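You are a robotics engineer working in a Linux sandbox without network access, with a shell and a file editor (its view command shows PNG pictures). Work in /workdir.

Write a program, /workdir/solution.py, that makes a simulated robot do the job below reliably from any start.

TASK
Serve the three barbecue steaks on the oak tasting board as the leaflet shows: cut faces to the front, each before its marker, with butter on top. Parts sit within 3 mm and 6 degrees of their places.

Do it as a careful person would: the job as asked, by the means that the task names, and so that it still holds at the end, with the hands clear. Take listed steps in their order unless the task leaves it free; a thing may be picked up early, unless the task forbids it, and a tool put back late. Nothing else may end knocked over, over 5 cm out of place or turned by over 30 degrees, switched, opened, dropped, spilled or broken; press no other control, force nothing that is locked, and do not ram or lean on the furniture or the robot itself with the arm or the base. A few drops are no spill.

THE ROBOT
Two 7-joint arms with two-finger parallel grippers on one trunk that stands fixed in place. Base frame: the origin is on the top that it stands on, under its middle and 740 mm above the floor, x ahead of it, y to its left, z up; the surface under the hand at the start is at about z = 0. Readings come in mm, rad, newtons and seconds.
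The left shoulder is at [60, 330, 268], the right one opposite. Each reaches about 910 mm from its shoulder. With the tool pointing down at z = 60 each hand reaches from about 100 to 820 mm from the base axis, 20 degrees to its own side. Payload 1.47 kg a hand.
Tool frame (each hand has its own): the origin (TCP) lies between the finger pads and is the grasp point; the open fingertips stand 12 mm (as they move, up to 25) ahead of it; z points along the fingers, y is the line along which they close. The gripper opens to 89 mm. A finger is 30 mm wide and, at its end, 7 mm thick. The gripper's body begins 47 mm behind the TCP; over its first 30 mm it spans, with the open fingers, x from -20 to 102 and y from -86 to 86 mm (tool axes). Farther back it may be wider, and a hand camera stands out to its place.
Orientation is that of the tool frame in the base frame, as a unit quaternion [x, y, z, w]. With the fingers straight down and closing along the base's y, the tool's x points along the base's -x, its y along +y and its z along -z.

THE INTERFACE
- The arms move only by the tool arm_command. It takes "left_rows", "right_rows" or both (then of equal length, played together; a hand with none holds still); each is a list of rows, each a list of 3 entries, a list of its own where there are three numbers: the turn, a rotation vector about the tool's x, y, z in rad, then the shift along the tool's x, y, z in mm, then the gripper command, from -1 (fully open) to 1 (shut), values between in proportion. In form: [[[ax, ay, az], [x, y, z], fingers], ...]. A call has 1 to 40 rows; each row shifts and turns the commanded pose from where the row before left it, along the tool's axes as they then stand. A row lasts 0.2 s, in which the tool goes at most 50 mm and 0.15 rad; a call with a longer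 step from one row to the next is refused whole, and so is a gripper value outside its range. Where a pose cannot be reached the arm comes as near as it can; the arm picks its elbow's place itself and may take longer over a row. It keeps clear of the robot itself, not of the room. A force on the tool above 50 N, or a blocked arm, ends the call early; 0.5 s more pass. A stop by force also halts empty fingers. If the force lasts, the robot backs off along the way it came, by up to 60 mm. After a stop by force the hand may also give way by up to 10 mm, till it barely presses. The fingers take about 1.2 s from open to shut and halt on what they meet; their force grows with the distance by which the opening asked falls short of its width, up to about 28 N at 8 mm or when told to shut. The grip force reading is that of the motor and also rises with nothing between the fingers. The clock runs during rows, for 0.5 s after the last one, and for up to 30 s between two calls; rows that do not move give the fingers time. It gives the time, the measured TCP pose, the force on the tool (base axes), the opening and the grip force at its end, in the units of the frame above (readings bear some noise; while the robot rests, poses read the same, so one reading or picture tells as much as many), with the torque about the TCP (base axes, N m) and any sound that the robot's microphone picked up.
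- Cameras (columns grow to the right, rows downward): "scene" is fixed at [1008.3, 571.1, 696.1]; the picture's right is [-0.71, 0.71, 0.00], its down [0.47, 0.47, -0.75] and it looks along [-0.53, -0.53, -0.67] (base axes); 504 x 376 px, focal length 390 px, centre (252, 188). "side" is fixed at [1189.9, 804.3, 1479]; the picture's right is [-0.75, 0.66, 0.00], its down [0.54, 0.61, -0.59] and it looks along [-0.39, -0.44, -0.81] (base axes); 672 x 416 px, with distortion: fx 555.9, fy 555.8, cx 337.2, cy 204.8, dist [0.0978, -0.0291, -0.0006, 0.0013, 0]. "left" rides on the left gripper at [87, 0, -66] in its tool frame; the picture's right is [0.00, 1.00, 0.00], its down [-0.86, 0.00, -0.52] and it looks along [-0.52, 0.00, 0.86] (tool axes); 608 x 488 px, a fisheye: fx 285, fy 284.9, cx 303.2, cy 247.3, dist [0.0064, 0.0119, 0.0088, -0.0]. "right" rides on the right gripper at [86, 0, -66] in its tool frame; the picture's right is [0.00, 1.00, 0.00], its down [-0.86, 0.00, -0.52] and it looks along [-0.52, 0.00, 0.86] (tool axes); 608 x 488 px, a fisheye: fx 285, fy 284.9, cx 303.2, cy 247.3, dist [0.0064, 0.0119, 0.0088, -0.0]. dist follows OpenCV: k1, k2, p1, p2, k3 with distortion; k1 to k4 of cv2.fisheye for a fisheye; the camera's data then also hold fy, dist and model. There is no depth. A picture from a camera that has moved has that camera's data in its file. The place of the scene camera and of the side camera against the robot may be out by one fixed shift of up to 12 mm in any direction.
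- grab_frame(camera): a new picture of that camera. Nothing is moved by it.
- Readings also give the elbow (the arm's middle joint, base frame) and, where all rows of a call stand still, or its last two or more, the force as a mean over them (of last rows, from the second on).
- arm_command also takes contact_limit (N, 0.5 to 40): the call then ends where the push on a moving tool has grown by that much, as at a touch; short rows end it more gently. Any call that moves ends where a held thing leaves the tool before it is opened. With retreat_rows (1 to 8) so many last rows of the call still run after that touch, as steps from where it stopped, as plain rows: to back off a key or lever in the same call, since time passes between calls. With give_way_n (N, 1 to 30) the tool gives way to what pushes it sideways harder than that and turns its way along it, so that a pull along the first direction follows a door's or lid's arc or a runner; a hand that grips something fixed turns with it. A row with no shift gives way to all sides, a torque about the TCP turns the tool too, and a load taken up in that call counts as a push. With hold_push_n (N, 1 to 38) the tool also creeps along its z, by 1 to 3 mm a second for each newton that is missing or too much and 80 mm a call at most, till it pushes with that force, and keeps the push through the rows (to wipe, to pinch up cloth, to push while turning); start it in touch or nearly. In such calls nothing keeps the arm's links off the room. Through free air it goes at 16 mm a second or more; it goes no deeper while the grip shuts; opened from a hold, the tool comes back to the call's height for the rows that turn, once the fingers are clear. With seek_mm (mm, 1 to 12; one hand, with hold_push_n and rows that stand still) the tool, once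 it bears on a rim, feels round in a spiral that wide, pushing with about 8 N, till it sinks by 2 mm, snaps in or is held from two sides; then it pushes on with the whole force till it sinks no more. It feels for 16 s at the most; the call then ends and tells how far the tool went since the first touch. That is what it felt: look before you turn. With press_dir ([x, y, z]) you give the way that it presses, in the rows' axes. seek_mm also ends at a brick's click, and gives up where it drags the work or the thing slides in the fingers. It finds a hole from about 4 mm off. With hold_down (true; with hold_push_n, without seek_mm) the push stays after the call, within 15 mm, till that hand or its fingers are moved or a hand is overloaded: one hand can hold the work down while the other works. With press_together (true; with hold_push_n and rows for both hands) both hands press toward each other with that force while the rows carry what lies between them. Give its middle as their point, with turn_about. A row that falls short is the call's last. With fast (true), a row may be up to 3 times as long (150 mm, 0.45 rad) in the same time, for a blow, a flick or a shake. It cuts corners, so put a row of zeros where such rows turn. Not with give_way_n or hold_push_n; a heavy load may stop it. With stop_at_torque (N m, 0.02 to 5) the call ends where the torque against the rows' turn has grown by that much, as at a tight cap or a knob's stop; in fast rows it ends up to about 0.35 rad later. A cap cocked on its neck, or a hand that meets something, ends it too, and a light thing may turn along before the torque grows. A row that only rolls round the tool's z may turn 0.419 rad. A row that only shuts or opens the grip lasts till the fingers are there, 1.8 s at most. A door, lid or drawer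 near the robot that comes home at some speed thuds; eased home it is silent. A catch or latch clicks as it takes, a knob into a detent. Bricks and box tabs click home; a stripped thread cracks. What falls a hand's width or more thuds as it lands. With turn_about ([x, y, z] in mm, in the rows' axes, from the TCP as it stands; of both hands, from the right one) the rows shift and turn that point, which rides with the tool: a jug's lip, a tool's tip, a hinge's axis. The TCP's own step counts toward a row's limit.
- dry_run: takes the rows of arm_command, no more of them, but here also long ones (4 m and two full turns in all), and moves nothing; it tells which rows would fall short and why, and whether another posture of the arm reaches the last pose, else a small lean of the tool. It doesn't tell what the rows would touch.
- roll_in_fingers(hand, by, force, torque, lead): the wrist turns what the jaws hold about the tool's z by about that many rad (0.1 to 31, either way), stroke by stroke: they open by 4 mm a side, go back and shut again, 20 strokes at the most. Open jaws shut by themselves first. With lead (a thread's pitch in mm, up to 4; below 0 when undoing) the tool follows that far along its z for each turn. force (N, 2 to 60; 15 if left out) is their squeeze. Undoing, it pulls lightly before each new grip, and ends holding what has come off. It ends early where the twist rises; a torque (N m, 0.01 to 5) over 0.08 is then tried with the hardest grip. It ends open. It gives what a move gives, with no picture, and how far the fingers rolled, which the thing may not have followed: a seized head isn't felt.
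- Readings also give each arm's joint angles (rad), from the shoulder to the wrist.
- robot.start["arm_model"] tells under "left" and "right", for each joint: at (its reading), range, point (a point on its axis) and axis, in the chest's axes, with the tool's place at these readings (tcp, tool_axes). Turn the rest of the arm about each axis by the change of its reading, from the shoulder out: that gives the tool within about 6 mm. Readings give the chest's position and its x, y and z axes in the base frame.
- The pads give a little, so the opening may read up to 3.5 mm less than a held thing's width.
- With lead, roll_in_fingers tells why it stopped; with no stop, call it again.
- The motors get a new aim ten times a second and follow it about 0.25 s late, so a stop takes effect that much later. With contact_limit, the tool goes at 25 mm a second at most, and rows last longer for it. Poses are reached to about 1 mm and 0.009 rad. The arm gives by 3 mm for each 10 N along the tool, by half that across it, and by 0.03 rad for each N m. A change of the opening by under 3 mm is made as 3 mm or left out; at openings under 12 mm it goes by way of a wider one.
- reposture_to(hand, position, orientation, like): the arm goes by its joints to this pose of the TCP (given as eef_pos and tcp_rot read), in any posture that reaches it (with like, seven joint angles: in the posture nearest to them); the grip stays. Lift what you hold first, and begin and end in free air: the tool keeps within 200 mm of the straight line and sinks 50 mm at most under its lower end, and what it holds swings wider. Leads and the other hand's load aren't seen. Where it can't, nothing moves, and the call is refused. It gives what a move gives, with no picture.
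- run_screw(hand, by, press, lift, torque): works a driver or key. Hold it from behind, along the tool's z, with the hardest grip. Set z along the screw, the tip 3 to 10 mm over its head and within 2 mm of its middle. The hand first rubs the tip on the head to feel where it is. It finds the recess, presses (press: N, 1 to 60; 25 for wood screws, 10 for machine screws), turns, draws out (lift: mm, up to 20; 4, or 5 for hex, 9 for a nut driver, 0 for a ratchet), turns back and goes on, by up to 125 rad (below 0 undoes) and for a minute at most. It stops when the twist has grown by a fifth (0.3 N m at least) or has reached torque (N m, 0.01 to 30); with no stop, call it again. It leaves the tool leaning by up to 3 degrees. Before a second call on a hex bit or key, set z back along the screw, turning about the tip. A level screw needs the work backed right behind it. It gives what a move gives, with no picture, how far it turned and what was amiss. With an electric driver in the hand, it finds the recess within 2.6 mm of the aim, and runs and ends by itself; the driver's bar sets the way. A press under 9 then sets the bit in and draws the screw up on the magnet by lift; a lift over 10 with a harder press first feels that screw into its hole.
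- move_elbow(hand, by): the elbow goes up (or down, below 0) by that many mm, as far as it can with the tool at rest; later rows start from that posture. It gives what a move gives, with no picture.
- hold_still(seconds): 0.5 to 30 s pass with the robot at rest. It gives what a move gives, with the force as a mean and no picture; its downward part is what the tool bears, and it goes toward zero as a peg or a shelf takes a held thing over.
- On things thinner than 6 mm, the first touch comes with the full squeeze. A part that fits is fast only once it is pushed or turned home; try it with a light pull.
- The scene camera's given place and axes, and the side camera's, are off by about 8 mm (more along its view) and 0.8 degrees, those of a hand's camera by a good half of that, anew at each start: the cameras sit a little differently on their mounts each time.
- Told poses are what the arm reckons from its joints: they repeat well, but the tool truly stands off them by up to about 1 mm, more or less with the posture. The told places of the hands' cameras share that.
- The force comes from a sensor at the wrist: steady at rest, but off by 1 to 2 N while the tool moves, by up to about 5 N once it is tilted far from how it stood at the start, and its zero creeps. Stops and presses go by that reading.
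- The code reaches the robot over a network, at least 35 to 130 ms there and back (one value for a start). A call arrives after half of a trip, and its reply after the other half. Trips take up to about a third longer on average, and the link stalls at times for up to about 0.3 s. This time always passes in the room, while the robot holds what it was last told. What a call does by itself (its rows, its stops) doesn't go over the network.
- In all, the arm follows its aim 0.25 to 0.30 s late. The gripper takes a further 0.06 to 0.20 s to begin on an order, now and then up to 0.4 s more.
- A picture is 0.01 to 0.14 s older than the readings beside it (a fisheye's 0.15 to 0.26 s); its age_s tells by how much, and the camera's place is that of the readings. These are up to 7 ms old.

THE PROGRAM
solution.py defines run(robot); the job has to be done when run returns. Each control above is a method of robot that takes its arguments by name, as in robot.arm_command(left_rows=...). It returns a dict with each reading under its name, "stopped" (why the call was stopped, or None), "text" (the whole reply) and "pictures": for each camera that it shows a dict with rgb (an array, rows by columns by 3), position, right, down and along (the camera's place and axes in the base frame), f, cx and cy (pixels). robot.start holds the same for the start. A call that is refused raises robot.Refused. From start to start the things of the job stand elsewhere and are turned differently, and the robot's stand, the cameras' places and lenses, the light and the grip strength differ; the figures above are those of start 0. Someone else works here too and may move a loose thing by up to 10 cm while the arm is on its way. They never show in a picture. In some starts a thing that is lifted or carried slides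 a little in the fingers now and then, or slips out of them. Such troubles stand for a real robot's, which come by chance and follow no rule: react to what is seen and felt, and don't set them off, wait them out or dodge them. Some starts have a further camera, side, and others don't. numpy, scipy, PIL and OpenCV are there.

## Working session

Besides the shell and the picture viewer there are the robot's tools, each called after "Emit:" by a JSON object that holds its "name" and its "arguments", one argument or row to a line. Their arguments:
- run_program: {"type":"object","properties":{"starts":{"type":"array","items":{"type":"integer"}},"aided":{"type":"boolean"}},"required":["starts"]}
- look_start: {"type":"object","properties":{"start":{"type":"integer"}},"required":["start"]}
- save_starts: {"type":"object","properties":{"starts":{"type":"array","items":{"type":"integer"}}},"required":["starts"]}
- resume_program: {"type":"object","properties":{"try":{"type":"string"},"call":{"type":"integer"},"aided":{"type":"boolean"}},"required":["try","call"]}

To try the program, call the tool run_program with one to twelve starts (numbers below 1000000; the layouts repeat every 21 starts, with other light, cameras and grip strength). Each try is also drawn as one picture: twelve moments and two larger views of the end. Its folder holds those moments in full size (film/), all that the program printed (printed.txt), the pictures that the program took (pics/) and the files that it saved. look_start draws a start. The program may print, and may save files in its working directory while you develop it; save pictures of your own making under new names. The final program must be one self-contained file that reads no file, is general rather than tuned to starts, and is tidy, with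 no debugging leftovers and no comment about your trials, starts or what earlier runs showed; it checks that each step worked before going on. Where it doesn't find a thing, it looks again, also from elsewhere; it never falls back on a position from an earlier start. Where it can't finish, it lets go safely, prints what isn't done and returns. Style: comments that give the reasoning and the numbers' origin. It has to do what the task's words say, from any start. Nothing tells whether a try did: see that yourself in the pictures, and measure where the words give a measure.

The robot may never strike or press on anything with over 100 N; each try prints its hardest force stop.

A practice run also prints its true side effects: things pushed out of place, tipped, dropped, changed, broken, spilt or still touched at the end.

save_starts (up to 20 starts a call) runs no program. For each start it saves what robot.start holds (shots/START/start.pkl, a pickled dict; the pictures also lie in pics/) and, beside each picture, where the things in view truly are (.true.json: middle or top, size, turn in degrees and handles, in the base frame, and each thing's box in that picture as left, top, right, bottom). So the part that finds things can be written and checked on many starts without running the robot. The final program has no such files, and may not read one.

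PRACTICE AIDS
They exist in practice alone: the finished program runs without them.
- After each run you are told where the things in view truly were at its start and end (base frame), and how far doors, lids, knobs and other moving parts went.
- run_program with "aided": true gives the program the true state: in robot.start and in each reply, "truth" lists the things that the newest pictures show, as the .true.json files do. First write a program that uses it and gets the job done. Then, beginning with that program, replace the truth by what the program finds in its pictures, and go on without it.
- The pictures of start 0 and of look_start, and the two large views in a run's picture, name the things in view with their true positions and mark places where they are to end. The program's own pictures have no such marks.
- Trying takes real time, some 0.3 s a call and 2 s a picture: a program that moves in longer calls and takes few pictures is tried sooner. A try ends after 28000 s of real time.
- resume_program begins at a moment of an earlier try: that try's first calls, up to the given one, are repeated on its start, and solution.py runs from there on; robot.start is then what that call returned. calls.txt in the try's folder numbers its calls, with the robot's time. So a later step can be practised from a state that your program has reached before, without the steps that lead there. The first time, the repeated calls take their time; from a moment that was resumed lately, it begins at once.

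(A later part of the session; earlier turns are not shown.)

View /workdir/v/f347.png

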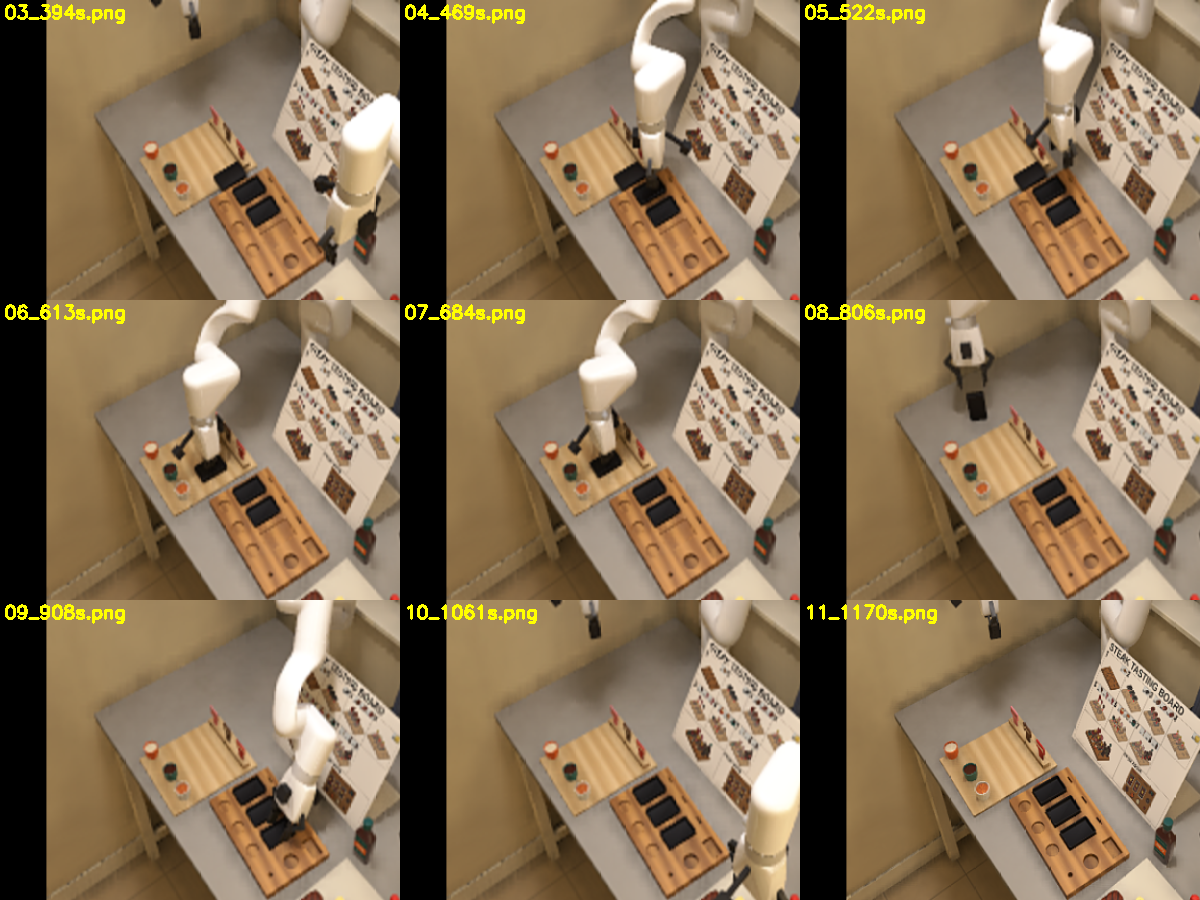

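```bash
cd /workdir && ls && ls src && wc -l src/* && cat build.py && cat drop.json
```

```text
build.py
cal1.py
cal2.py
ck.py
colfit.py
d1.py
devlib.py
devtail.py
drop.json
drop_m.json
drop_off.json
drop_s.json
drop_t.json
dv.py
e1.py
e2.py
e3.py
e4.py
e5.py
e6.py
e7.py
ed.py
endpic.py
ends.py
ends.txt
fin.py
kin.py
lg.py
mock.py
mock2.py
mock3.py
mot.py
near.py
o1.txt
o2.txt
o3.txt
o4.txt
p1.py
p10.py
p11.py
p12.py
p13.py
p14.py
p15.py
p16.py
p2.py
p3.py
p4.py
p5.py
p6.py
p7.py
p8.py
p9.py
pics
prof.out
rd.py
runs
s1.py
shapefit.py
shots
solution.py
src
src_019
src_025
src_027
src_028
src_030
src_033
start0
sv.py
t1.py
t10.py
t11.py
t12.py
t13.py
t14.py
t15.py
t2.py
t20.py
t21.py
t22.py
t23.py
t24.py
t3.py
t30.py
t31.py
t32.py
t33.py
t34.py
t35.py
t36.py
t37.py
t38.py
t39.py
t4.py
t40.py
t41.py
t42.py
t43.py
t44.py
t45.py
t46.py
t47.py
t48.py
t5.py
t50.py
t51.py
t52.py
t53.py
t54.py
t55.py
t56.py
t57.py
t58.py
t59.py
t6.py
t60.py
t61.py
t62.py
t63.py
t64.py
t65.py
t66.py
t67.py
t68.py
t69.py
t7.py
t70.py
t71.py
t8.py
t9.py
tall.py
unused.py
v
a_base.py
a_colours.py
b_shapes.py
c_vision.py
d_arm.py
e_search.py
f_plan.py
g_scout.py
h_cook.py
    93 src/a_base.py
    70 src/a_colours.py
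   256 src/b_shapes.py
   240 src/c_vision.py
   237 src/d_arm.py
   264 src/e_search.py
   273 src/f_plan.py
   288 src/g_scout.py
   411 src/h_cook.py
  2132 total
"""build.py dev|final: joins src/*.py into solution.py; final drops the log(...) statements."""
import sys,glob,ast
src=''.join(open(f).read() for f in sorted(glob.glob('/workdir/src/*.py')))
if sys.argv[1]=='dev': src+=open('/workdir/devtail.py').read()
else:
    drop=set()
    for n in ast.walk(ast.parse(src)):
        if isinstance(n,ast.Expr) and isinstance(n.value,ast.Call) and getattr(n.value.func,'id','')=='log': drop|=set(range(n.lineno,n.end_lineno+1))
    src=''.join(l for i,l in enumerate(src.splitlines(True),1) if i not in drop and not l.rstrip().endswith('# dev'))
compile(src,'solution.py','exec'); open('/workdir/solution.py','w').write(src); print(len(src.splitlines()),'lines')
{"drop":[],"only":["dish"],"at":[0.3,0.7]}
```

```bash
cd /workdir && cat src/g_scout.py
```

```text
# ---------------------------------------------------------------- moving about and looking

def camera_at(place, yaw, pitch=0):
    """The tool pose that puts the camera at a place, looking down and along a heading."""
    return shift(*place) @ about(Z, yaw) @ about(Y, pitch) @ DOWN @ shift(*-MOUNT[:3, 3])


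class Scout:
    """Knows what is where on the table, moves the arms clear of it, and looks to keep that knowledge true."""

    def __init__(self, robot, places):
        self.arms = [Arm(robot, side) for side in ("left", "right")]
        self.places = places
        self.things = [slab("table", oblong(1400, 1400, 0), -30, 0)]
        self.lost = [Thing(kind.name, kind) for kind in [LEAFLET, *TRAYS] + [place.kind for place in places]]
        self.board = None

    def others(self, *things):
        return [other for other in self.things if other not in things]

    def parts(self):
        """The parts that are known and not in a hand."""
        return [thing for thing in self.others(*[arm.load for arm in self.arms]) if thing.shape in GRIPS]

    def on_board(self, thing):
        return bool(np.all(abs(moved(inv(self.board.pose), thing.centre)[:2]) < BOARD.high[:2]))

    def nearer_arm(self, place):
        return self.arms[int(place[1] < 0)]

    def obstacles(self, arm):
        """A lost thing may still be about where it was."""
        return Relief(self.others(arm.load) + [thing for thing in self.lost if thing.pose is not None])

    @staticmethod
    def outline(arm):
        """Points on the hand, as it is and as it is told to open, and on what it holds; in the tool's frame."""
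        load = [moved(arm.held, arm.load.shape.skin)] if arm.load else []
        return np.vstack([*hand_points(round(arm.opening)), *hand_points(round(arm.asked)), *load])

    @staticmethod
    def slack(arm):
        """About how far the load can slide down and still be in the fingers."""
        tips = moved(arm.pose, hand_points(round(arm.opening))[0])[:, 2].min()
        return min(moved(arm.pose @ arm.held, arm.load.shape.corners)[:, 2].max() - tips, 34)

    def move(self, arm, goal):
        for other in self.arms:
            if other is not arm and gap(other.pose, other.home)[0] > 20:
                self.cross(other, other.home)
        self.cross(arm, goal)

    def cross(self, arm, goal, fine=False):
        """Goes up, across and down. A load is kept as low as the things on its way allow, so that it falls only a
        little if it slips; an empty hand arches over the tallest parts, which someone may have moved."""
        if not arm.reaches(goal):
            raise Trouble(f"the {arm.side} arm cannot reach {goal[:3, 3].round()}")
        way, points = arm.line(arm.aim, goal), self.outline(arm)
        margin, radius, pace = (2.5, 2, 6) if fine else (max(18, self.slack(arm)), 16, 30) if arm.load else (18, 16, 45)
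        along = 10.0 * np.arange(len(way))
        way[:, 1, 3] -= arm.sign * np.maximum(arm.overhang(way) - abs(along[:, None] - along), 0).max(1) * (not fine)
        floor = np.minimum(1.5 * np.minimum(along, along[::-1]), 160) * (arm.load is None)
        if any(thing.shape in TALL for thing in self.lost):
            floor = 160
        heights = way[:, 2, 3] + np.maximum(margin - self.obstacles(arm).room(way, points, radius), 0)
        if not fine:
            heights = np.maximum(heights, floor - (points @ way[:, 2, :3].T).min(0))
        # One smooth hump: no steeper than 45 degrees, and with no dips.
        heights = (heights - abs(along[:, None] - along)).max(1)
        way[:, 2, 3] = np.minimum(np.maximum.accumulate(heights), np.maximum.accumulate(heights[::-1])[::-1])
        legs = [arm.paced(leg, pace) for leg in ([arm.aim, way[0]], way, [way[-1], goal])]
        if fine:
            arm.fly(sum(legs, []))
        else:
            arm.travel(*legs)

    def viewpoint(self, arm, pose):
        """A pose to look from, as near to this one as the things and the arm's reach allow; or None."""
        relief, points = self.obstacles(arm), self.outline(arm)
        outward = unit((pose[:3, 3] - arm.shoulder) * [1, 1, 0])
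        for slide in (0, 30, -30, 60, -60, 90, -90, -120, -150):
            there = shift(*slide * outward) @ pose
            there = shift(z=max(20 - relief.room(there[None], points, 16)[0], 0)) @ there
            if arm.reaches(there, back=0.55):
                return there
        return None

    def look(self, arm, pose=None):
        if pose is not None:
            self.move(arm, pose)
        view = arm.picture()
        view.balance(self.things)
        return view

    def look_from(self, arm, poses):
        poses = [self.viewpoint(arm, pose) for pose in poses]
        return [self.look(arm, pose) for pose in poses if pose is not None]

    def look_over_side(self, arm, nudge=0):
        """Four views from all round the arm's half of the table, from above the leaflet's top."""
        arm.asked, side = OPEN, arm.sign
        return self.look_from(arm, [camera_at((x + nudge, (y - nudge) * side, 350), yaw * side) for x, y, yaw in
                                    ((500, 560, -90), (620, 430, 180), (480, 300, 180), (500, 220, 90))])

    def look_round(self, arm, place, height, turns, slant=10):
        """Views of a place, each from a turn of the wrist and a pitch in degrees, and so far off the vertical."""
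        poses = []
        for yaw, pitch in turns:
            heading = arm.bearing(place) + arm.sign * radians(yaw)
            back = height * np.tan(radians(slant - pitch))
            eye = place + [-back * cos(heading), -back * sin(heading), height]
            poses.append(camera_at(eye, degrees(heading), pitch))
        if not arm.load:
            arm.asked = OPEN
        return self.look_from(arm, poses)

    def look_over_board(self, arm):
        return self.look_round(arm, self.board.centre, 295, ((55, 0), (140, 15), (225, -15), (305, 0)))

    def survey(self):
        """Finds the table and the board, calibrates both cameras on the board, then finds all else."""
        for arm in self.arms:
            arm.glide(shift(z=max(0, 300 - arm.pose[2, 3])) @ arm.pose, 40)
            arm.reposture(arm.home, arm.posture(arm.home))
        views = []
        for nudge in (0, 30, 60):
            views += [view for arm in self.arms for view in self.look_over_side(arm, nudge)]
            for view in views:
                view.expect([])
            self.things = wide_area(views, "table", -30, 0, 0) or self.things[:1]
            self.arms[1].wall = -self.things[0].shape.low[1]  # the table's right end stands against a wall
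            for self.board in search([BOARD], views, self.things):
                rounds = [(arm, self.look_over_board(arm)) for arm in self.arms[::-1]]
                if all([calibrate(arm, some, self.board, self.things) for arm, some in rounds]):
                    views += [view for _, some in rounds for view in some]
                    self.things.append(self.board)
                    for view in views:
                        view.expect(self.things)
                    self.things += wide_area(views, "cloth", 0, 60, 18)
                    self.find(views)
                    return
        self.board = None
        raise Trouble("the board was not found")

    def seats(self, kind):
        """The poses in which a kind may rest in its places. A marker has play enough in its slot to lean."""
        leans = [shift(z=8) @ about(X, angle) @ shift(z=-8) for angle in ((0, -3, 3) if kind in MARKERS else (0,))]
        return [(self.board.pose @ place.pose @ rock, not place.on)
                for place in self.places if place.kind is kind for rock in leans]

    def find(self, views, region=EVERYWHERE):
        """Looks for all lost things in some views."""
        found = []
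        fallen = any(thing.fallen for thing in self.lost)
        for new in search([thing.shape for thing in self.lost], views, self.things, region, fallen):
            found.append(next(thing for thing in self.lost if thing.shape is new.shape))
            found[-1].pose = new.pose
            self.lost.remove(found[-1])
        self.things += found
        for thing in found:
            if thing.shape in GRIPS:
                refit(thing, best_views(views, thing.centre, 5), self.things, self.seats(thing.shape), (3, 2, 2))
            elif thing.shape is LEAFLET:
                for arm in self.arms:
                    arm.fence = moved(thing.pose, LEAFLET_EDGES)
        log("find", found=found, lost=[thing.name for thing in self.lost], views=views)

    def lose(self, thing):
        thing.checked, thing.fallen, thing.felt = UNSEEN, True, False
        if thing in self.things:
            self.things.remove(thing)
            self.lost.append(thing)

    def look_again(self):
        """Looks for what is lost: first round where it was last, then over the whole table."""
        for thing in list(self.lost):
            if thing in self.lost and thing.pose is not None:
                place = thing.centre * [1, 1, 0]
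                views = self.look_round(self.nearer_arm(place), place, 270, ((60, 0), (140, 10), (220, -15), (300, 0)))
                self.find(views, (place[:2] - 200, place[:2] + 200))
        if self.lost:
            nudge = RANDOM.uniform(0, 60)
            self.find([view for arm in self.arms
                       for view in self.look_over_side(arm, nudge) + self.look_over_board(arm)])

    def see_board(self, arm, views):
        """Fits the board anew, with all that rides on it: the arms' errors vary from place to place, and the
        board slides under a push of some 8 N. False if it had to be looked for."""
        riders = [thing for thing in self.parts() if self.on_board(thing)]
        seen = Thing(BOARD.name, BOARD, self.board.pose)
        share = fit(seen, views, self.others(self.board), (3, 3, 0.7, 0.2, 0.2, 0.6), (10, 6, 4, 3, 2))
        log("board", share=share, moved=inv(self.board.pose) @ seen.pose)
        if share < 0.35:
            found = search([BOARD], self.look_over_board(arm), self.others(self.board, *riders))
            if not found:
                raise Trouble("the board is not where it was")
            # Filled pockets no longer tell which way round it lies, but nobody turns it right round.
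            ways = [spun(BOARD, found[0].pose, angle) for angle in (0, 180)]
            seen.pose = min(ways, key=lambda pose: gap(pose, self.board.pose)[1])
        change = seen.pose @ inv(self.board.pose)
        for thing in riders + [self.board]:
            thing.pose = change @ thing.pose
        return share >= 0.35

    def close_poses(self, arm, thing, tool):
        """Two poses to see a part from: just above a pose of the tool, and with an upright hand to one side."""
        pads = hand_points(round(arm.asked))[0]
        rise = max(40, 14 - Relief([thing]).room(tool[None], pads, 16)[0])
        upright = shift(*tool[:3, 3]) @ turn(swing(tool[:3, 2], -Z)) @ shift(*-tool[:3, 3]) @ tool
        wishes = [upright @ shift(-back, side, -rise - 50) for back in (50, 0) for side in (85, -85)]
        asides = [(gap(wish, pose)[0] // 20, k, pose) for k, wish in enumerate(wishes)
                  if (pose := self.viewpoint(arm, wish)) is not None]
        return [shift(z=rise) @ tool] + [pose for _, _, pose in sorted(asides)[:1]]

    def examine(self, arm, thing, views):
        """Fits a part to close views, and gives it up for lost if they do not show it."""
        if not views or self.on_board(thing) and not self.see_board(arm, views):
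            raise Trouble(f"the {thing.name} could not be checked")
        kind, others, seats = thing.shape, self.others(thing), self.seats(thing.shape)
        for view in views:
            view.expect(others)

        def mark(guess):
            """Shadows and reflections offer false matches, so one that lies 50 mm off has to fit clearly better."""
            share = refit(guess, views, others, seats)
            return share + 0.2 * odds(guess, views) - 0.004 * max(norm(guess.centre - thing.centre) - 10, 0), guess

        # From afar, a small part's tilt can be taken wrongly, so it is also looked for afresh unless it clearly rests
        # in a seat. Where no pocket holds it, it may do so as far off as a dish leaves a steak room for.
        guesses = [mark(Thing(kind.name, kind, thing.pose))]
        seated = any(kind.off(guesses[0][1].pose, seat)[0] < (3 if pocket or lean(guesses[0][1].pose) > 2 else 7)
                     for seat, pocket in seats)
        if not (seated and guesses[0][0] > 0.5):
            region = thing.centre[:2] - 30, thing.centre[:2] + 30
            guesses += map(mark, search([kind], views, others, region, thing.fallen or guesses[0][0] < 0.55))
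        best, guess = max(guesses, key=lambda item: item[0])
        log("examine", thing=guess, marks=[item[0] for item in guesses], odds=[odds(guess, [view]) for view in views],
            change=kind.off(guess.pose, thing.pose), at=inv(self.board.pose) @ guess.pose, views=views,
            names=[odds(Thing(other.name, other, guess.pose), views) for family in FAMILIES if kind in family for other in family])
        # Glossy parts mirror the board and the hand casts a shadow, so colours count only where they flatly disagree.
        if best < (0.25 if kind in TALL else 0.35) or min(odds(guess, [view]) for view in views) < -2:
            self.lose(thing)
            raise Trouble(f"the {thing.name} is not where it was")
        if kind is DISH:  # its two sides look alike, so it is taken to be upright unless it was felt not to be
            thing.felt &= abs(guess.pose[:3, 2] @ thing.pose[:3, 2]) > 0.7
            if guess.pose[:3, 2] @ (thing.pose[:3, 2] if thing.felt else Z) < 0:
                guess.turn_over()
        thing.pose, thing.checked = guess.pose, max(thing.checked, CLOSELY)
        if kind is BUTTER:
            turn_flecks_up(thing, views)

    def examine_from_round(self, thing):
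        """A close look at a part from three sides, low enough to see an upright face."""
        arm = self.nearer_arm(thing.centre)
        self.examine(arm, thing, self.look_round(arm, thing.centre, 150, ((70, 0), (180, 0), (290, 0)), slant=35))
        thing.checked = FROM_ROUND

    def feel_hollow(self, arm, thing):
        """Finds which way up the dish under the hand lies: shut fingertips go 8 mm into its hollow of 13, or not."""
        arm.grip(0)
        tool = touching(np.r_[thing.centre[:2], ground(thing.centre[None], [thing])], arm.aim)
        self.move(arm, shift(z=12) @ tool)
        arm.feel(12 + 8, 4, 2)
        log("hollow", thing=thing, depth=tool[2, 3] - arm.pose[2, 3], force=arm.force)
        if arm.pose[2, 3] > tool[2, 3] - 4:
            thing.turn_over()
        thing.felt = True
        arm.rise(30)

    def compare(self, things, views, within):
        """Marks for a closer look those of some parts that are not seen within so many mm of where they were."""
        for thing in things:
            seen = Thing(thing.name, thing.shape, thing.pose)
            share = fit(seen, views, self.others(thing), (2, 2, 0.05, 0.01, 0.01, 3), (5, 3, 2))
            distance, angle = thing.shape.off(seen.pose, thing.pose)
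            log("review", thing=thing.name, share=share, distance=distance, angle=angle, views=views)
            if share < 0.2 or distance > within or angle > 4:
                thing.checked = UNSEEN

    def review(self):
        """Looks over the board for parts that may have been disturbed."""
        arm = self.nearer_arm(self.board.centre)
        views = self.look_over_board(arm)
        if not self.see_board(arm, views):
            views = self.look_over_board(arm)
        self.compare(filter(self.on_board, self.parts()), views, 1.8)
```

```bash
cd /workdir && cat src/h_cook.py
```

```text
# ---------------------------------------------------------------- the job

class Place:
    """Where a part belongs on the board, the height of the rim that it has to pass, and what it lies on."""

    def __init__(self, kind, x, y, z, rim=BOARD_TOP, on=None):
        self.kind, self.pose, self.rim, self.on = kind, shift(x, y, z), rim, on
        # The task allows 3 mm and 6 degrees. Part of that is kept for the error of seeing, less where a pocket
        # leaves the part under a mm of play anyway.
        self.limits = (2.0, 4.5) if on else (2.6, 5.2)


def leaflet_places():
    """The leaflet's steps in their order. Its columns run from rare to well done, each with a marker behind
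    and a dip in front; the butter sits in the middle of the steak's top, 5 mm behind that of the dish.
    The places are the middles of the pockets in RIMS, at the heights at which the parts rest in them."""
    dishes = [Place(DISH, x, 12, 15) for x in COLUMNS]
    steaks = [Place(kind, x, 12, 20, 33, on) for kind, x, on in zip(STEAKS, COLUMNS, dishes)]
    butter = [Place(BUTTER, x, 17, 48.5, 48.5, on) for x, on in zip(COLUMNS, steaks)]
    markers = [Place(kind, x, 86, 6) for kind, x in zip(MARKERS, COLUMNS)]
    dips = [Place(kind, x, -74, 14) for kind, x in zip(DIPS, COLUMNS)]
    tools = [Place(BOTTLE, 124, 72, 8), Place(MILL, 124, 0, 8), Place(BRUSH, 124, -68, 0)]
    return dishes + steaks + butter + markers + dips + tools


class Cook(Scout):
    """Serves the places one by one."""

    def __init__(self, robot):
        super().__init__(robot, leaflet_places())
        self.troubles = Trouble, robot.Refused
        self.handled = False  # a part was moved in the present pass over the places

    def nearest(self, place, within):
        """The part of the right kind that is so near to a place, or None."""
        goal = self.board.pose @ place.pose
        offs = {thing: place.kind.off(thing.pose, goal)[0] for thing in self.parts() if thing.shape is place.kind}
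        return min((thing for thing in offs if offs[thing] < within), key=offs.get, default=None)

    def served(self, place):
        """The part that was seen to sit in a place, or None."""
        thing = self.board and self.nearest(place, place.limits[0])
        square = thing and place.kind.off(thing.pose, self.board.pose @ place.pose)[1] < place.limits[1]
        return thing if square and thing.checked and (thing.felt or place.kind is not DISH) else None

    # ------------------------------------------------------------ choosing what to move

    def burden(self, thing, *ignored):
        """The topmost part that lies on a thing or in its room, or None."""
        points = moved(thing.pose, (thing.shape.skin - thing.shape.middle) * 0.85 + thing.shape.middle)
        above = [other for other in self.parts() if other not in (thing, *ignored)
                 and other.centre[2] > thing.pose[2, 3] and np.any(ground(points, [other]) > points[:, 2] + 2)]
        return max(above, key=lambda other: other.centre[2], default=None)

    def holds_on(self, thing, *ignored):
        return Holds(thing.shape, thing.shape.equivalents(thing.pose), self.others(thing, *ignored))

    def aside(self, thing):
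        """A route that clears a part out of the way, or first what lies on it."""
        thing = self.burden(thing) or thing
        return detour(thing, self.holds_on(thing), self.others(thing), self.arms)

    def plan(self, place, favourite=None):
        """The next move toward serving a place. If there is none, a tall part that is already on the board may be
        what bars the hand, whose body stands out by 100 mm; then the nearest is taken off again."""
        route = self.best_move(place, favourite)
        if route.cost < np.inf or route.thing.checked < FROM_ROUND or place.kind in TALL:
            return route
        ends = np.array([route.thing.centre, (self.board.pose @ place.pose)[:3, 3]])
        tall = {other: norm((ends - other.centre)[:, :2], axis=1).min()
                for other in self.parts() if other.shape in TALL and self.on_board(other)}
        return cheapest([route] + [self.aside(other).plus(tall[other]) for other in tall if tall[other] < 130])

    def best_move(self, place, favourite):
        """Straight to the place if that is easy, else by way of a free spot or after clearing something away."""
        kind, goal = place.kind, self.board.pose @ place.pose
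        there, taken = self.nearest(place, 15), [self.nearest(other, 15) for other in self.places]
        spare = [there] if there else [thing for thing in self.parts() if thing.shape is kind and thing not in taken]
        if not spare:
            raise Stuck(f"no {kind.name} was found")
        beneath = [self.served(below) for below in (place.on, place.on and place.on.on) if below]
        stray = self.burden(Thing(kind.name, kind, goal), there, *beneath)
        if stray:
            return self.aside(stray)
        direct, options = [], []
        for thing in spare:
            burden = self.burden(thing, *beneath)
            if burden:
                direct.append(self.aside(burden).plus(4))
            else:
                picks = self.holds_on(thing)
                goals = Holds(kind, kind.equivalents(goal), self.others(thing), lean_cost=1)
                direct.append(Route(thing, picks, goals, self.arms, place).plus(-1.5 * (thing is favourite)))
                options.append((thing, picks, goals))
        if cheapest(direct).cost < 6:  # a dearer route leans the hand by some 45 degrees or more
            return cheapest(direct)
        routes = direct
        for thing, picks, goals in options:
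            routes.append(detour(thing, picks, self.others(thing), self.arms, goals, goal))
            # The bottle and the mill stand firmly anywhere, so they may make room for the hand; so may what fell.
            for other in self.parts():
                near = min(norm(other.centre - thing.centre), norm(other.centre - goal[:3, 3])) < 250
                if near and (other.shape in (BOTTLE, MILL) or other.fallen) and other not in (thing, *taken):
                    rest = self.others(thing, other)
                    freed = self.holds_on(thing, other), Holds(kind, kind.equivalents(goal), rest, lean_cost=1)
                    then = Route(thing, *freed, self.arms).cost
                    if then == np.inf:
                        then = detour(thing, freed[0], rest, self.arms, freed[1], goal).cost
                    routes.append(self.aside(other).plus(then + REGRIP))
        return cheapest(routes)

    # ------------------------------------------------------------ handling

    def pick(self, route):
        """Takes a part that the hand is already over."""
        arm, grip, thing, tool = route.arm, route.grip, route.thing, route.start @ route.tool
        self.cross(arm, shift(z=arm.aim[2, 3] - tool[2, 3]) @ tool, fine=True)
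        arm.trim(tool, np.zeros(3), 0.5)
        thing.checked, thing.fumbles = UNSEEN, thing.fumbles + 1
        if not arm.feel(arm.pose[2, 3] - tool[2, 3], 4, 5) and arm.pose[2, 3] > tool[2, 3] + 1.5:
            arm.rise(40)
            arm.shunned.append(tool)
            raise Trouble(f"the fingers met something on their way to the {thing.name}")
        arm.trim(tool, np.zeros(3), 0.4)
        # An edge of 4 mm leaves no room for errors in height, so the fingertips feel for what it lies on. They
        # reach a mm farther as they close.
        if grip.thin and not arm.feel(5, 2, 0.6):
            log("touched", z=arm.pose[2, 3] - tool[2, 3], force=arm.force)
            arm.glide(shift(z=1) @ arm.aim, 5)
        arm.grip(grip.shut)
        log("grip", thing=thing, miss=(inv(tool) @ arm.pose)[:3, 3], opening=arm.opening, squeeze=arm.squeeze, force=arm.force)
        if not grip.holds(arm.opening):
            self.let_go(arm, grip)
            arm.shunned.append(tool)
            raise Trouble(f"the fingers did not close on the {thing.name}")
        # The jaws have centred the part and turned its faces square to them.
        held = inv(arm.pose) @ route.start
        held = turn(swing(held[:3, :3] @ route.tool[:3, 1], Y)) @ held
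        held[1, 3] -= moved(held, grip.centre)[1]
        arm.load, arm.held = thing, held

    @staticmethod
    def let_go(arm, grip):
        arm.load = None
        arm.grip(grip.wide)
        arm.rise(20)

    def sight(self, arm, grip, view, sideways):
        """Sees how far the part has slid along the jaws. It slides downward, so it can only be off sideways if it
        was turned over or pushed meanwhile; one view tells that less surely, and it has to fit clearly better."""
        thing, others = arm.load, self.others(arm.load)
        frame = arm.pose @ shift(*moved(arm.held, grip.centre))
        frame = frame @ turn(Y * atan2(-frame[2, 0], -frame[2, 2]))  # z as nearly downward as the jaws allow

        def fitted(x, z, play, reaches, belief):
            guess = Thing(thing.name, thing.shape, frame @ shift(x, 0, z) @ inv(frame) @ thing.pose)
            return belief * fit(guess, [view], others, (play, 0.01, 4, 0.01, 0.01, 0.01), reaches, frame), guess.pose

        guesses = [fitted(0, 0, 0.01, (2.5, 2), 1)]
        guesses += [fitted(0, z, 0.01, (5, 3, 2), 0.9) for z in np.arange(2, self.slack(arm), 3)]
        if sideways:
            guesses += [fitted(x, z, 4, (8, 5, 3, 2), 0.75) for x in range(-12, 13, 6) for z in (0, 6, 12)]
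        best = int(np.argmax([share for share, _ in guesses]))
        log("sight", thing=thing, marks=[guesses[0][0], guesses[best][0]], slid=(inv(frame) @ guesses[best][1] @ inv(thing.pose) @ frame)[:3, 3],
            sideways=sideways, held=arm.held, views=[view])
        thing.pose = guesses[best][1]
        arm.held = inv(arm.pose) @ thing.pose

    def lower(self, arm, grip, goal, depth):
        """Lowers the held part to its goal, which lies so deep under a rim; gives the height that it is short of it."""
        def left():
            if not grip.holds(arm.opening):
                raise Trouble("the fingers have lost their hold")
            return arm.load.pose[2, 3] - goal[2, 3]

        tool = goal @ inv(arm.held)
        self.cross(arm, shift(z=max(left(), depth + 5)) @ tool, fine=True)
        if not arm.feel(left() - depth - 5, 4, 4) and left() > depth + 7:
            return left()
        arm.trim(tool, arm.held[:3, 3], 0.25)
        log("lower", miss=(arm.load.pose[:3, 3] - goal[:3, 3]), depth=depth)
        # Soft food is brought to its height and no farther; anything else till it is felt to rest.
        arm.feel(left() + (0 if grip.soft else 10), 3, 1.5)
        log("felt", left=left(), force=arm.force, stopped=bool(arm.stopped))
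        # Feeling round would turn a marker that is held by its edges; it is tapped down beside its slot instead.
        for aside in (1.1, -1.1, 2.2, -2.2, 3.3, -3.3, 4.4, -4.4):
            if depth and grip.thin and left() > depth - 2:
                arm.rise(3)
                there = shift(*aside * goal[:3, 1] + (arm.aim[2, 3] - tool[2, 3]) * Z) @ tool
                arm.glide(there, 5)
                arm.trim(there, arm.held[:3, 3], 0.25)
                arm.feel(left() + 5, 2, 1)
                log("tapped", aside=aside, left=left(), force=arm.force)
        if depth and not grip.soft:
            # A firm push lets the rounded foot find its way; it stays under what would slide the board.
            if left() > 2:
                arm.feel(left() + 3, 7, 1)
                log("pressed", left=left(), force=arm.force, stopped=bool(arm.stopped))
            if depth / 2 < left() < depth + 3 and not grip.thin:
                arm.bear_down([arm.aim] * 3, 6, seek_mm=4)
                log("sought", left=left(), force=arm.force, off=arm.load.pose[:3, 3] - goal[:3, 3])
        return left()

    def put(self, route, local, sideways):
        """Carries the held part to the route's goal, given in the board's frame if it is a place, and lets go."""
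        arm, grip, thing, place = route.arm, route.grip, route.thing, route.place
        depth = place.rim - place.pose[2, 3] if place else 0

        def goal():
            return self.board.pose @ local if place else route.goal

        for _ in range(3):
            # From a little way back, the part's foot is not seen against the rim that it has to enter.
            tool, height = goal() @ inv(arm.held), depth + max(15, self.slack(arm))
            hover = shift(*height * Z - 15 * unit(tool[:3, 0] * [1, 1, 0])) @ tool
            if not arm.reaches(hover) or self.obstacles(arm).room(hover[None], self.outline(arm), 8)[0] < 5:
                hover = shift(z=height + 10) @ tool
            view = self.look(arm, hover)
            if not grip.holds(arm.opening):
                raise Trouble("the fingers have lost their hold")
            before = arm.held
            self.sight(arm, grip, view, sideways)
            if (not place or self.see_board(arm, [view])) and gap(before, arm.held)[0] < 8:
                break
        # The corner of a leaning pad comes so near the steak under the butter that it could drag it as it opens.
        clear = 1.5 if place and thing.shape is BUTTER and lean(tool) < 170 else 0
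        # On a free spot, an early touch only shows a slide that the camera missed.
        if self.lower(arm, grip, shift(z=clear) @ goal(), depth) > (max(depth / 2, 3.5) if place else 15):
            raise Trouble(f"the {thing.name} did not go down to its place")
        tool = arm.aim
        thing.pose, thing.fallen, thing.fumbles = goal(), False, 0
        self.let_go(arm, grip)
        return tool

    def carry(self, route):
        """Brings the part that was just taken to its goal; failing that, it is set down where it came from."""
        arm, grip, thing = route.arm, route.grip, route.thing
        local, grasped = inv(self.board.pose) @ route.goal, arm.held
        turned_over = lean(route.goal @ inv(route.start)) > 45
        for attempt in range(5):
            try:
                arm.rise(20)
                if attempt < 3 and grip.holds(arm.opening):
                    arm.held = grasped  # a slide that was seen wrongly must not spoil the next attempt
                    return self.put(route, local, (turned_over, False, True)[attempt])
                self.move(arm, shift(z=60) @ route.start @ inv(arm.held))
                break
            except self.troubles as trouble:
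                log("trouble", text=str(trouble), opening=arm.opening, thing=thing)
                arm.note(arm.robot.hold_still(seconds=0.5))
                if arm.opening < grip.shut + 0.6:
                    self.lose(thing)
                    self.let_go(arm, grip)
                    raise Trouble(f"the {thing.name} slipped out of the fingers") from trouble
                print(trouble)
        arm.feel(moved(thing.pose, thing.shape.corners)[:, 2].min(), 3, 3)
        self.let_go(arm, grip)
        arm.shunned.append(route.goal @ route.tool)
        raise Trouble(f"the {thing.name} was set down again")

    def straighten(self, route, tool):
        """A marker may tip against the side of its slot as it is let go; pinching it once more stands it up."""
        arm, grip, thing = route.arm, route.grip, route.thing
        arm.asked, thing.checked = grip.wide + 4, UNSEEN
        self.move(arm, shift(z=45) @ tool)
        arm.trim(tool, np.zeros(3), 0.5)
        if arm.feel(45, 4, 5):
            arm.trim(tool, np.zeros(3), 0.3)
            arm.grip(grip.shut)
            thing.pose = self.board.pose @ route.place.pose
        self.let_go(arm, grip)

    def slide_out(self, thing):
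        """The last resort for a part that lies where no grip gets at it; False if it is no use either."""
        low = np.ptp(moved(thing.pose, thing.shape.corners)[:, 2]) < 60
        loose = lean(thing.pose) > 60 or (thing.fallen or not self.on_board(thing)) and thing.shape not in DIPS
        way = low and loose and way_out(thing, self.others(thing), self.arms)
        if not way:
            return False
        arm, tool, step = way
        arm.asked, thing.checked, thing.fumbles, self.handled = 0, UNSEEN, 0, True
        arm.shunned.append(tool)
        self.move(arm, shift(z=30) @ tool)
        if not arm.feel(45, 2, 2):
            # The pads cling to a part better than the table does, if they press a good deal harder than it weighs.
            arm.bear_down(arm.paced([arm.aim, shift(*step) @ arm.aim], 4), 4 if GRIPS[thing.shape][0].soft else 8)
            thing.pose = shift(*step) @ thing.pose
        log("slid", thing=thing, tool=tool, step=step, now=arm.pose, force=arm.force)
        arm.rise(30)
        return True

    def step(self, place, last_turn):
        """One move toward serving a place: look closely, plan again with what was seen, take, put and check."""
        # Nothing is cleared away or put on the board before all that is doubtful or astray there has been seen well.
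        taken = [self.nearest(other, 15) for other in self.places]
        for thing in filter(self.on_board, self.parts()):
            if thing.checked < (CLOSELY if thing in taken else FROM_ROUND):
                return self.examine_from_round(thing)
        route, seen = self.plan(place), None
        for looks in range(5):
            if route.cost == np.inf:
                if route.thing.checked < FROM_ROUND:  # it may only have been seen wrongly
                    return self.examine_from_round(route.thing)
                if last_turn and self.slide_out(route.thing):
                    return None
                route.thing.checked = CLOSELY  # so its next turn begins with another look
                raise Stuck(f"there is no way to move the {route.thing.name}")
            arm, thing, tool = route.arm, route.thing, route.start @ route.tool
            log("route", thing=thing, cost=route.cost, arm=arm.side, tool=tool, to=route.goal @ route.tool, width=route.grip.width, direct=bool(route.place))
            if seen and seen[:3] == (arm, thing, route.grip) and np.all(np.less(gap(seen[3], tool), (12, 35))):
                break
            if seen and seen[:2] == (arm, thing) and looks > 1:  # the plan only wavers between equally good grips
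                arm.asked = route.grip.wide
                self.move(arm, self.close_poses(arm, thing, tool)[0])
                break
            if thing.shape is BUTTER and lean(thing.pose) > 60 and not thing.checked:
                self.examine_from_round(thing)
            else:
                arm.asked = route.grip.wide
                self.examine(arm, thing, [self.look(arm, pose) for pose in self.close_poses(arm, thing, tool)[::-1]])
                seen = arm, thing, route.grip, tool
            if self.served(place):
                return None
            route = self.plan(place, thing)
        else:
            raise Trouble(f"the views of the {route.thing.name} do not agree")
        if thing.shape is DISH and not thing.felt and lean(thing.pose) < 45:
            return self.feel_hollow(arm, thing)
        if thing.fumbles > 3 and self.slide_out(thing):
            return None
        self.handled = True
        self.pick(route)
        tool = self.carry(route)
        for retries in (3, 2, 1, 0):
            views = [self.look(arm, pose) for pose in self.close_poses(arm, thing, tool)]
            self.examine(arm, thing, views)
            if route.place and thing.shape is BUTTER:  # nothing holds the steak under it in place
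                self.compare([other for other in self.parts() if other.shape is place.on.kind], views, 1.2)
            slotted = thing.shape in MARKERS and self.nearest(place, 4) is thing and not route.grip.thin
            if not (retries and slotted and lean(thing.pose) > 3):
                return None
            self.straighten(route, tool)

    def due(self, place):
        """Whether a place is still to be served and what lies under it is there."""
        return not self.served(place) and (place.on is None or self.served(place.on) is not None)

    def serve(self, place, last_turn):
        """Several moves may go to one place, since a part may have to be turned over or something cleared away."""
        sought, troubles = [thing for thing in self.lost if thing.shape is not place.kind], 0
        for _ in range(16):
            if not self.due(place) or troubles > 4:
                return
            try:
                if any(thing not in sought for thing in self.lost):
                    self.look_again()
                    sought = list(self.lost)
                    self.review()  # what fell may have struck something
                else:
                    self.step(place, last_turn)
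            except self.troubles as trouble:
                print(trouble)
                log("trouble", text=str(trouble))
                troubles += 5 if isinstance(trouble, Stuck) else 1

    def serve_all(self, places):
        """Always works on the earliest of the leaflet's steps, which have three places each. A part that is stuck
        may be freed by serving the others of its step, so it gets a second turn after them."""
        failures = dict.fromkeys(places, 0)
        for _ in range(3 * len(places)):
            waiting = [(k // 3, failures[place], k) for k, place in enumerate(places)
                       if self.due(place) and failures[place] < 2]
            if not waiting:
                return
            place = places[min(waiting)[2]]
            self.serve(place, failures[place] > 0)
            failures[place] += self.due(place)

    def complete(self, places):
        """Serves some places, and goes over them again till a look over the whole board finds nothing to mend."""
        for looked in range(4):
            if self.lost:
                self.look_again()
            if looked:
                self.review()
            self.handled = False
            self.serve_all(places)
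            if looked and not self.handled and all(map(self.served, places)):
                return

    def work(self):
        try:
            self.survey()
            # The tall parts bar the hand from their neighbours, so all else is made sure of before they go on.
            self.complete([place for place in self.places if place.kind not in TALL])
            self.complete(self.places)
        except self.troubles as trouble:
            print(trouble)
        for arm in self.arms:
            try:
                self.cross(arm, arm.home)
            except self.troubles as trouble:
                print(trouble)
        undone = [place.kind.name for place in self.places if not self.served(place)]
        print("Not in place: " + ", ".join(undone) if undone else "All parts are in their places.")


def run(robot):
    Cook(robot).work()
```

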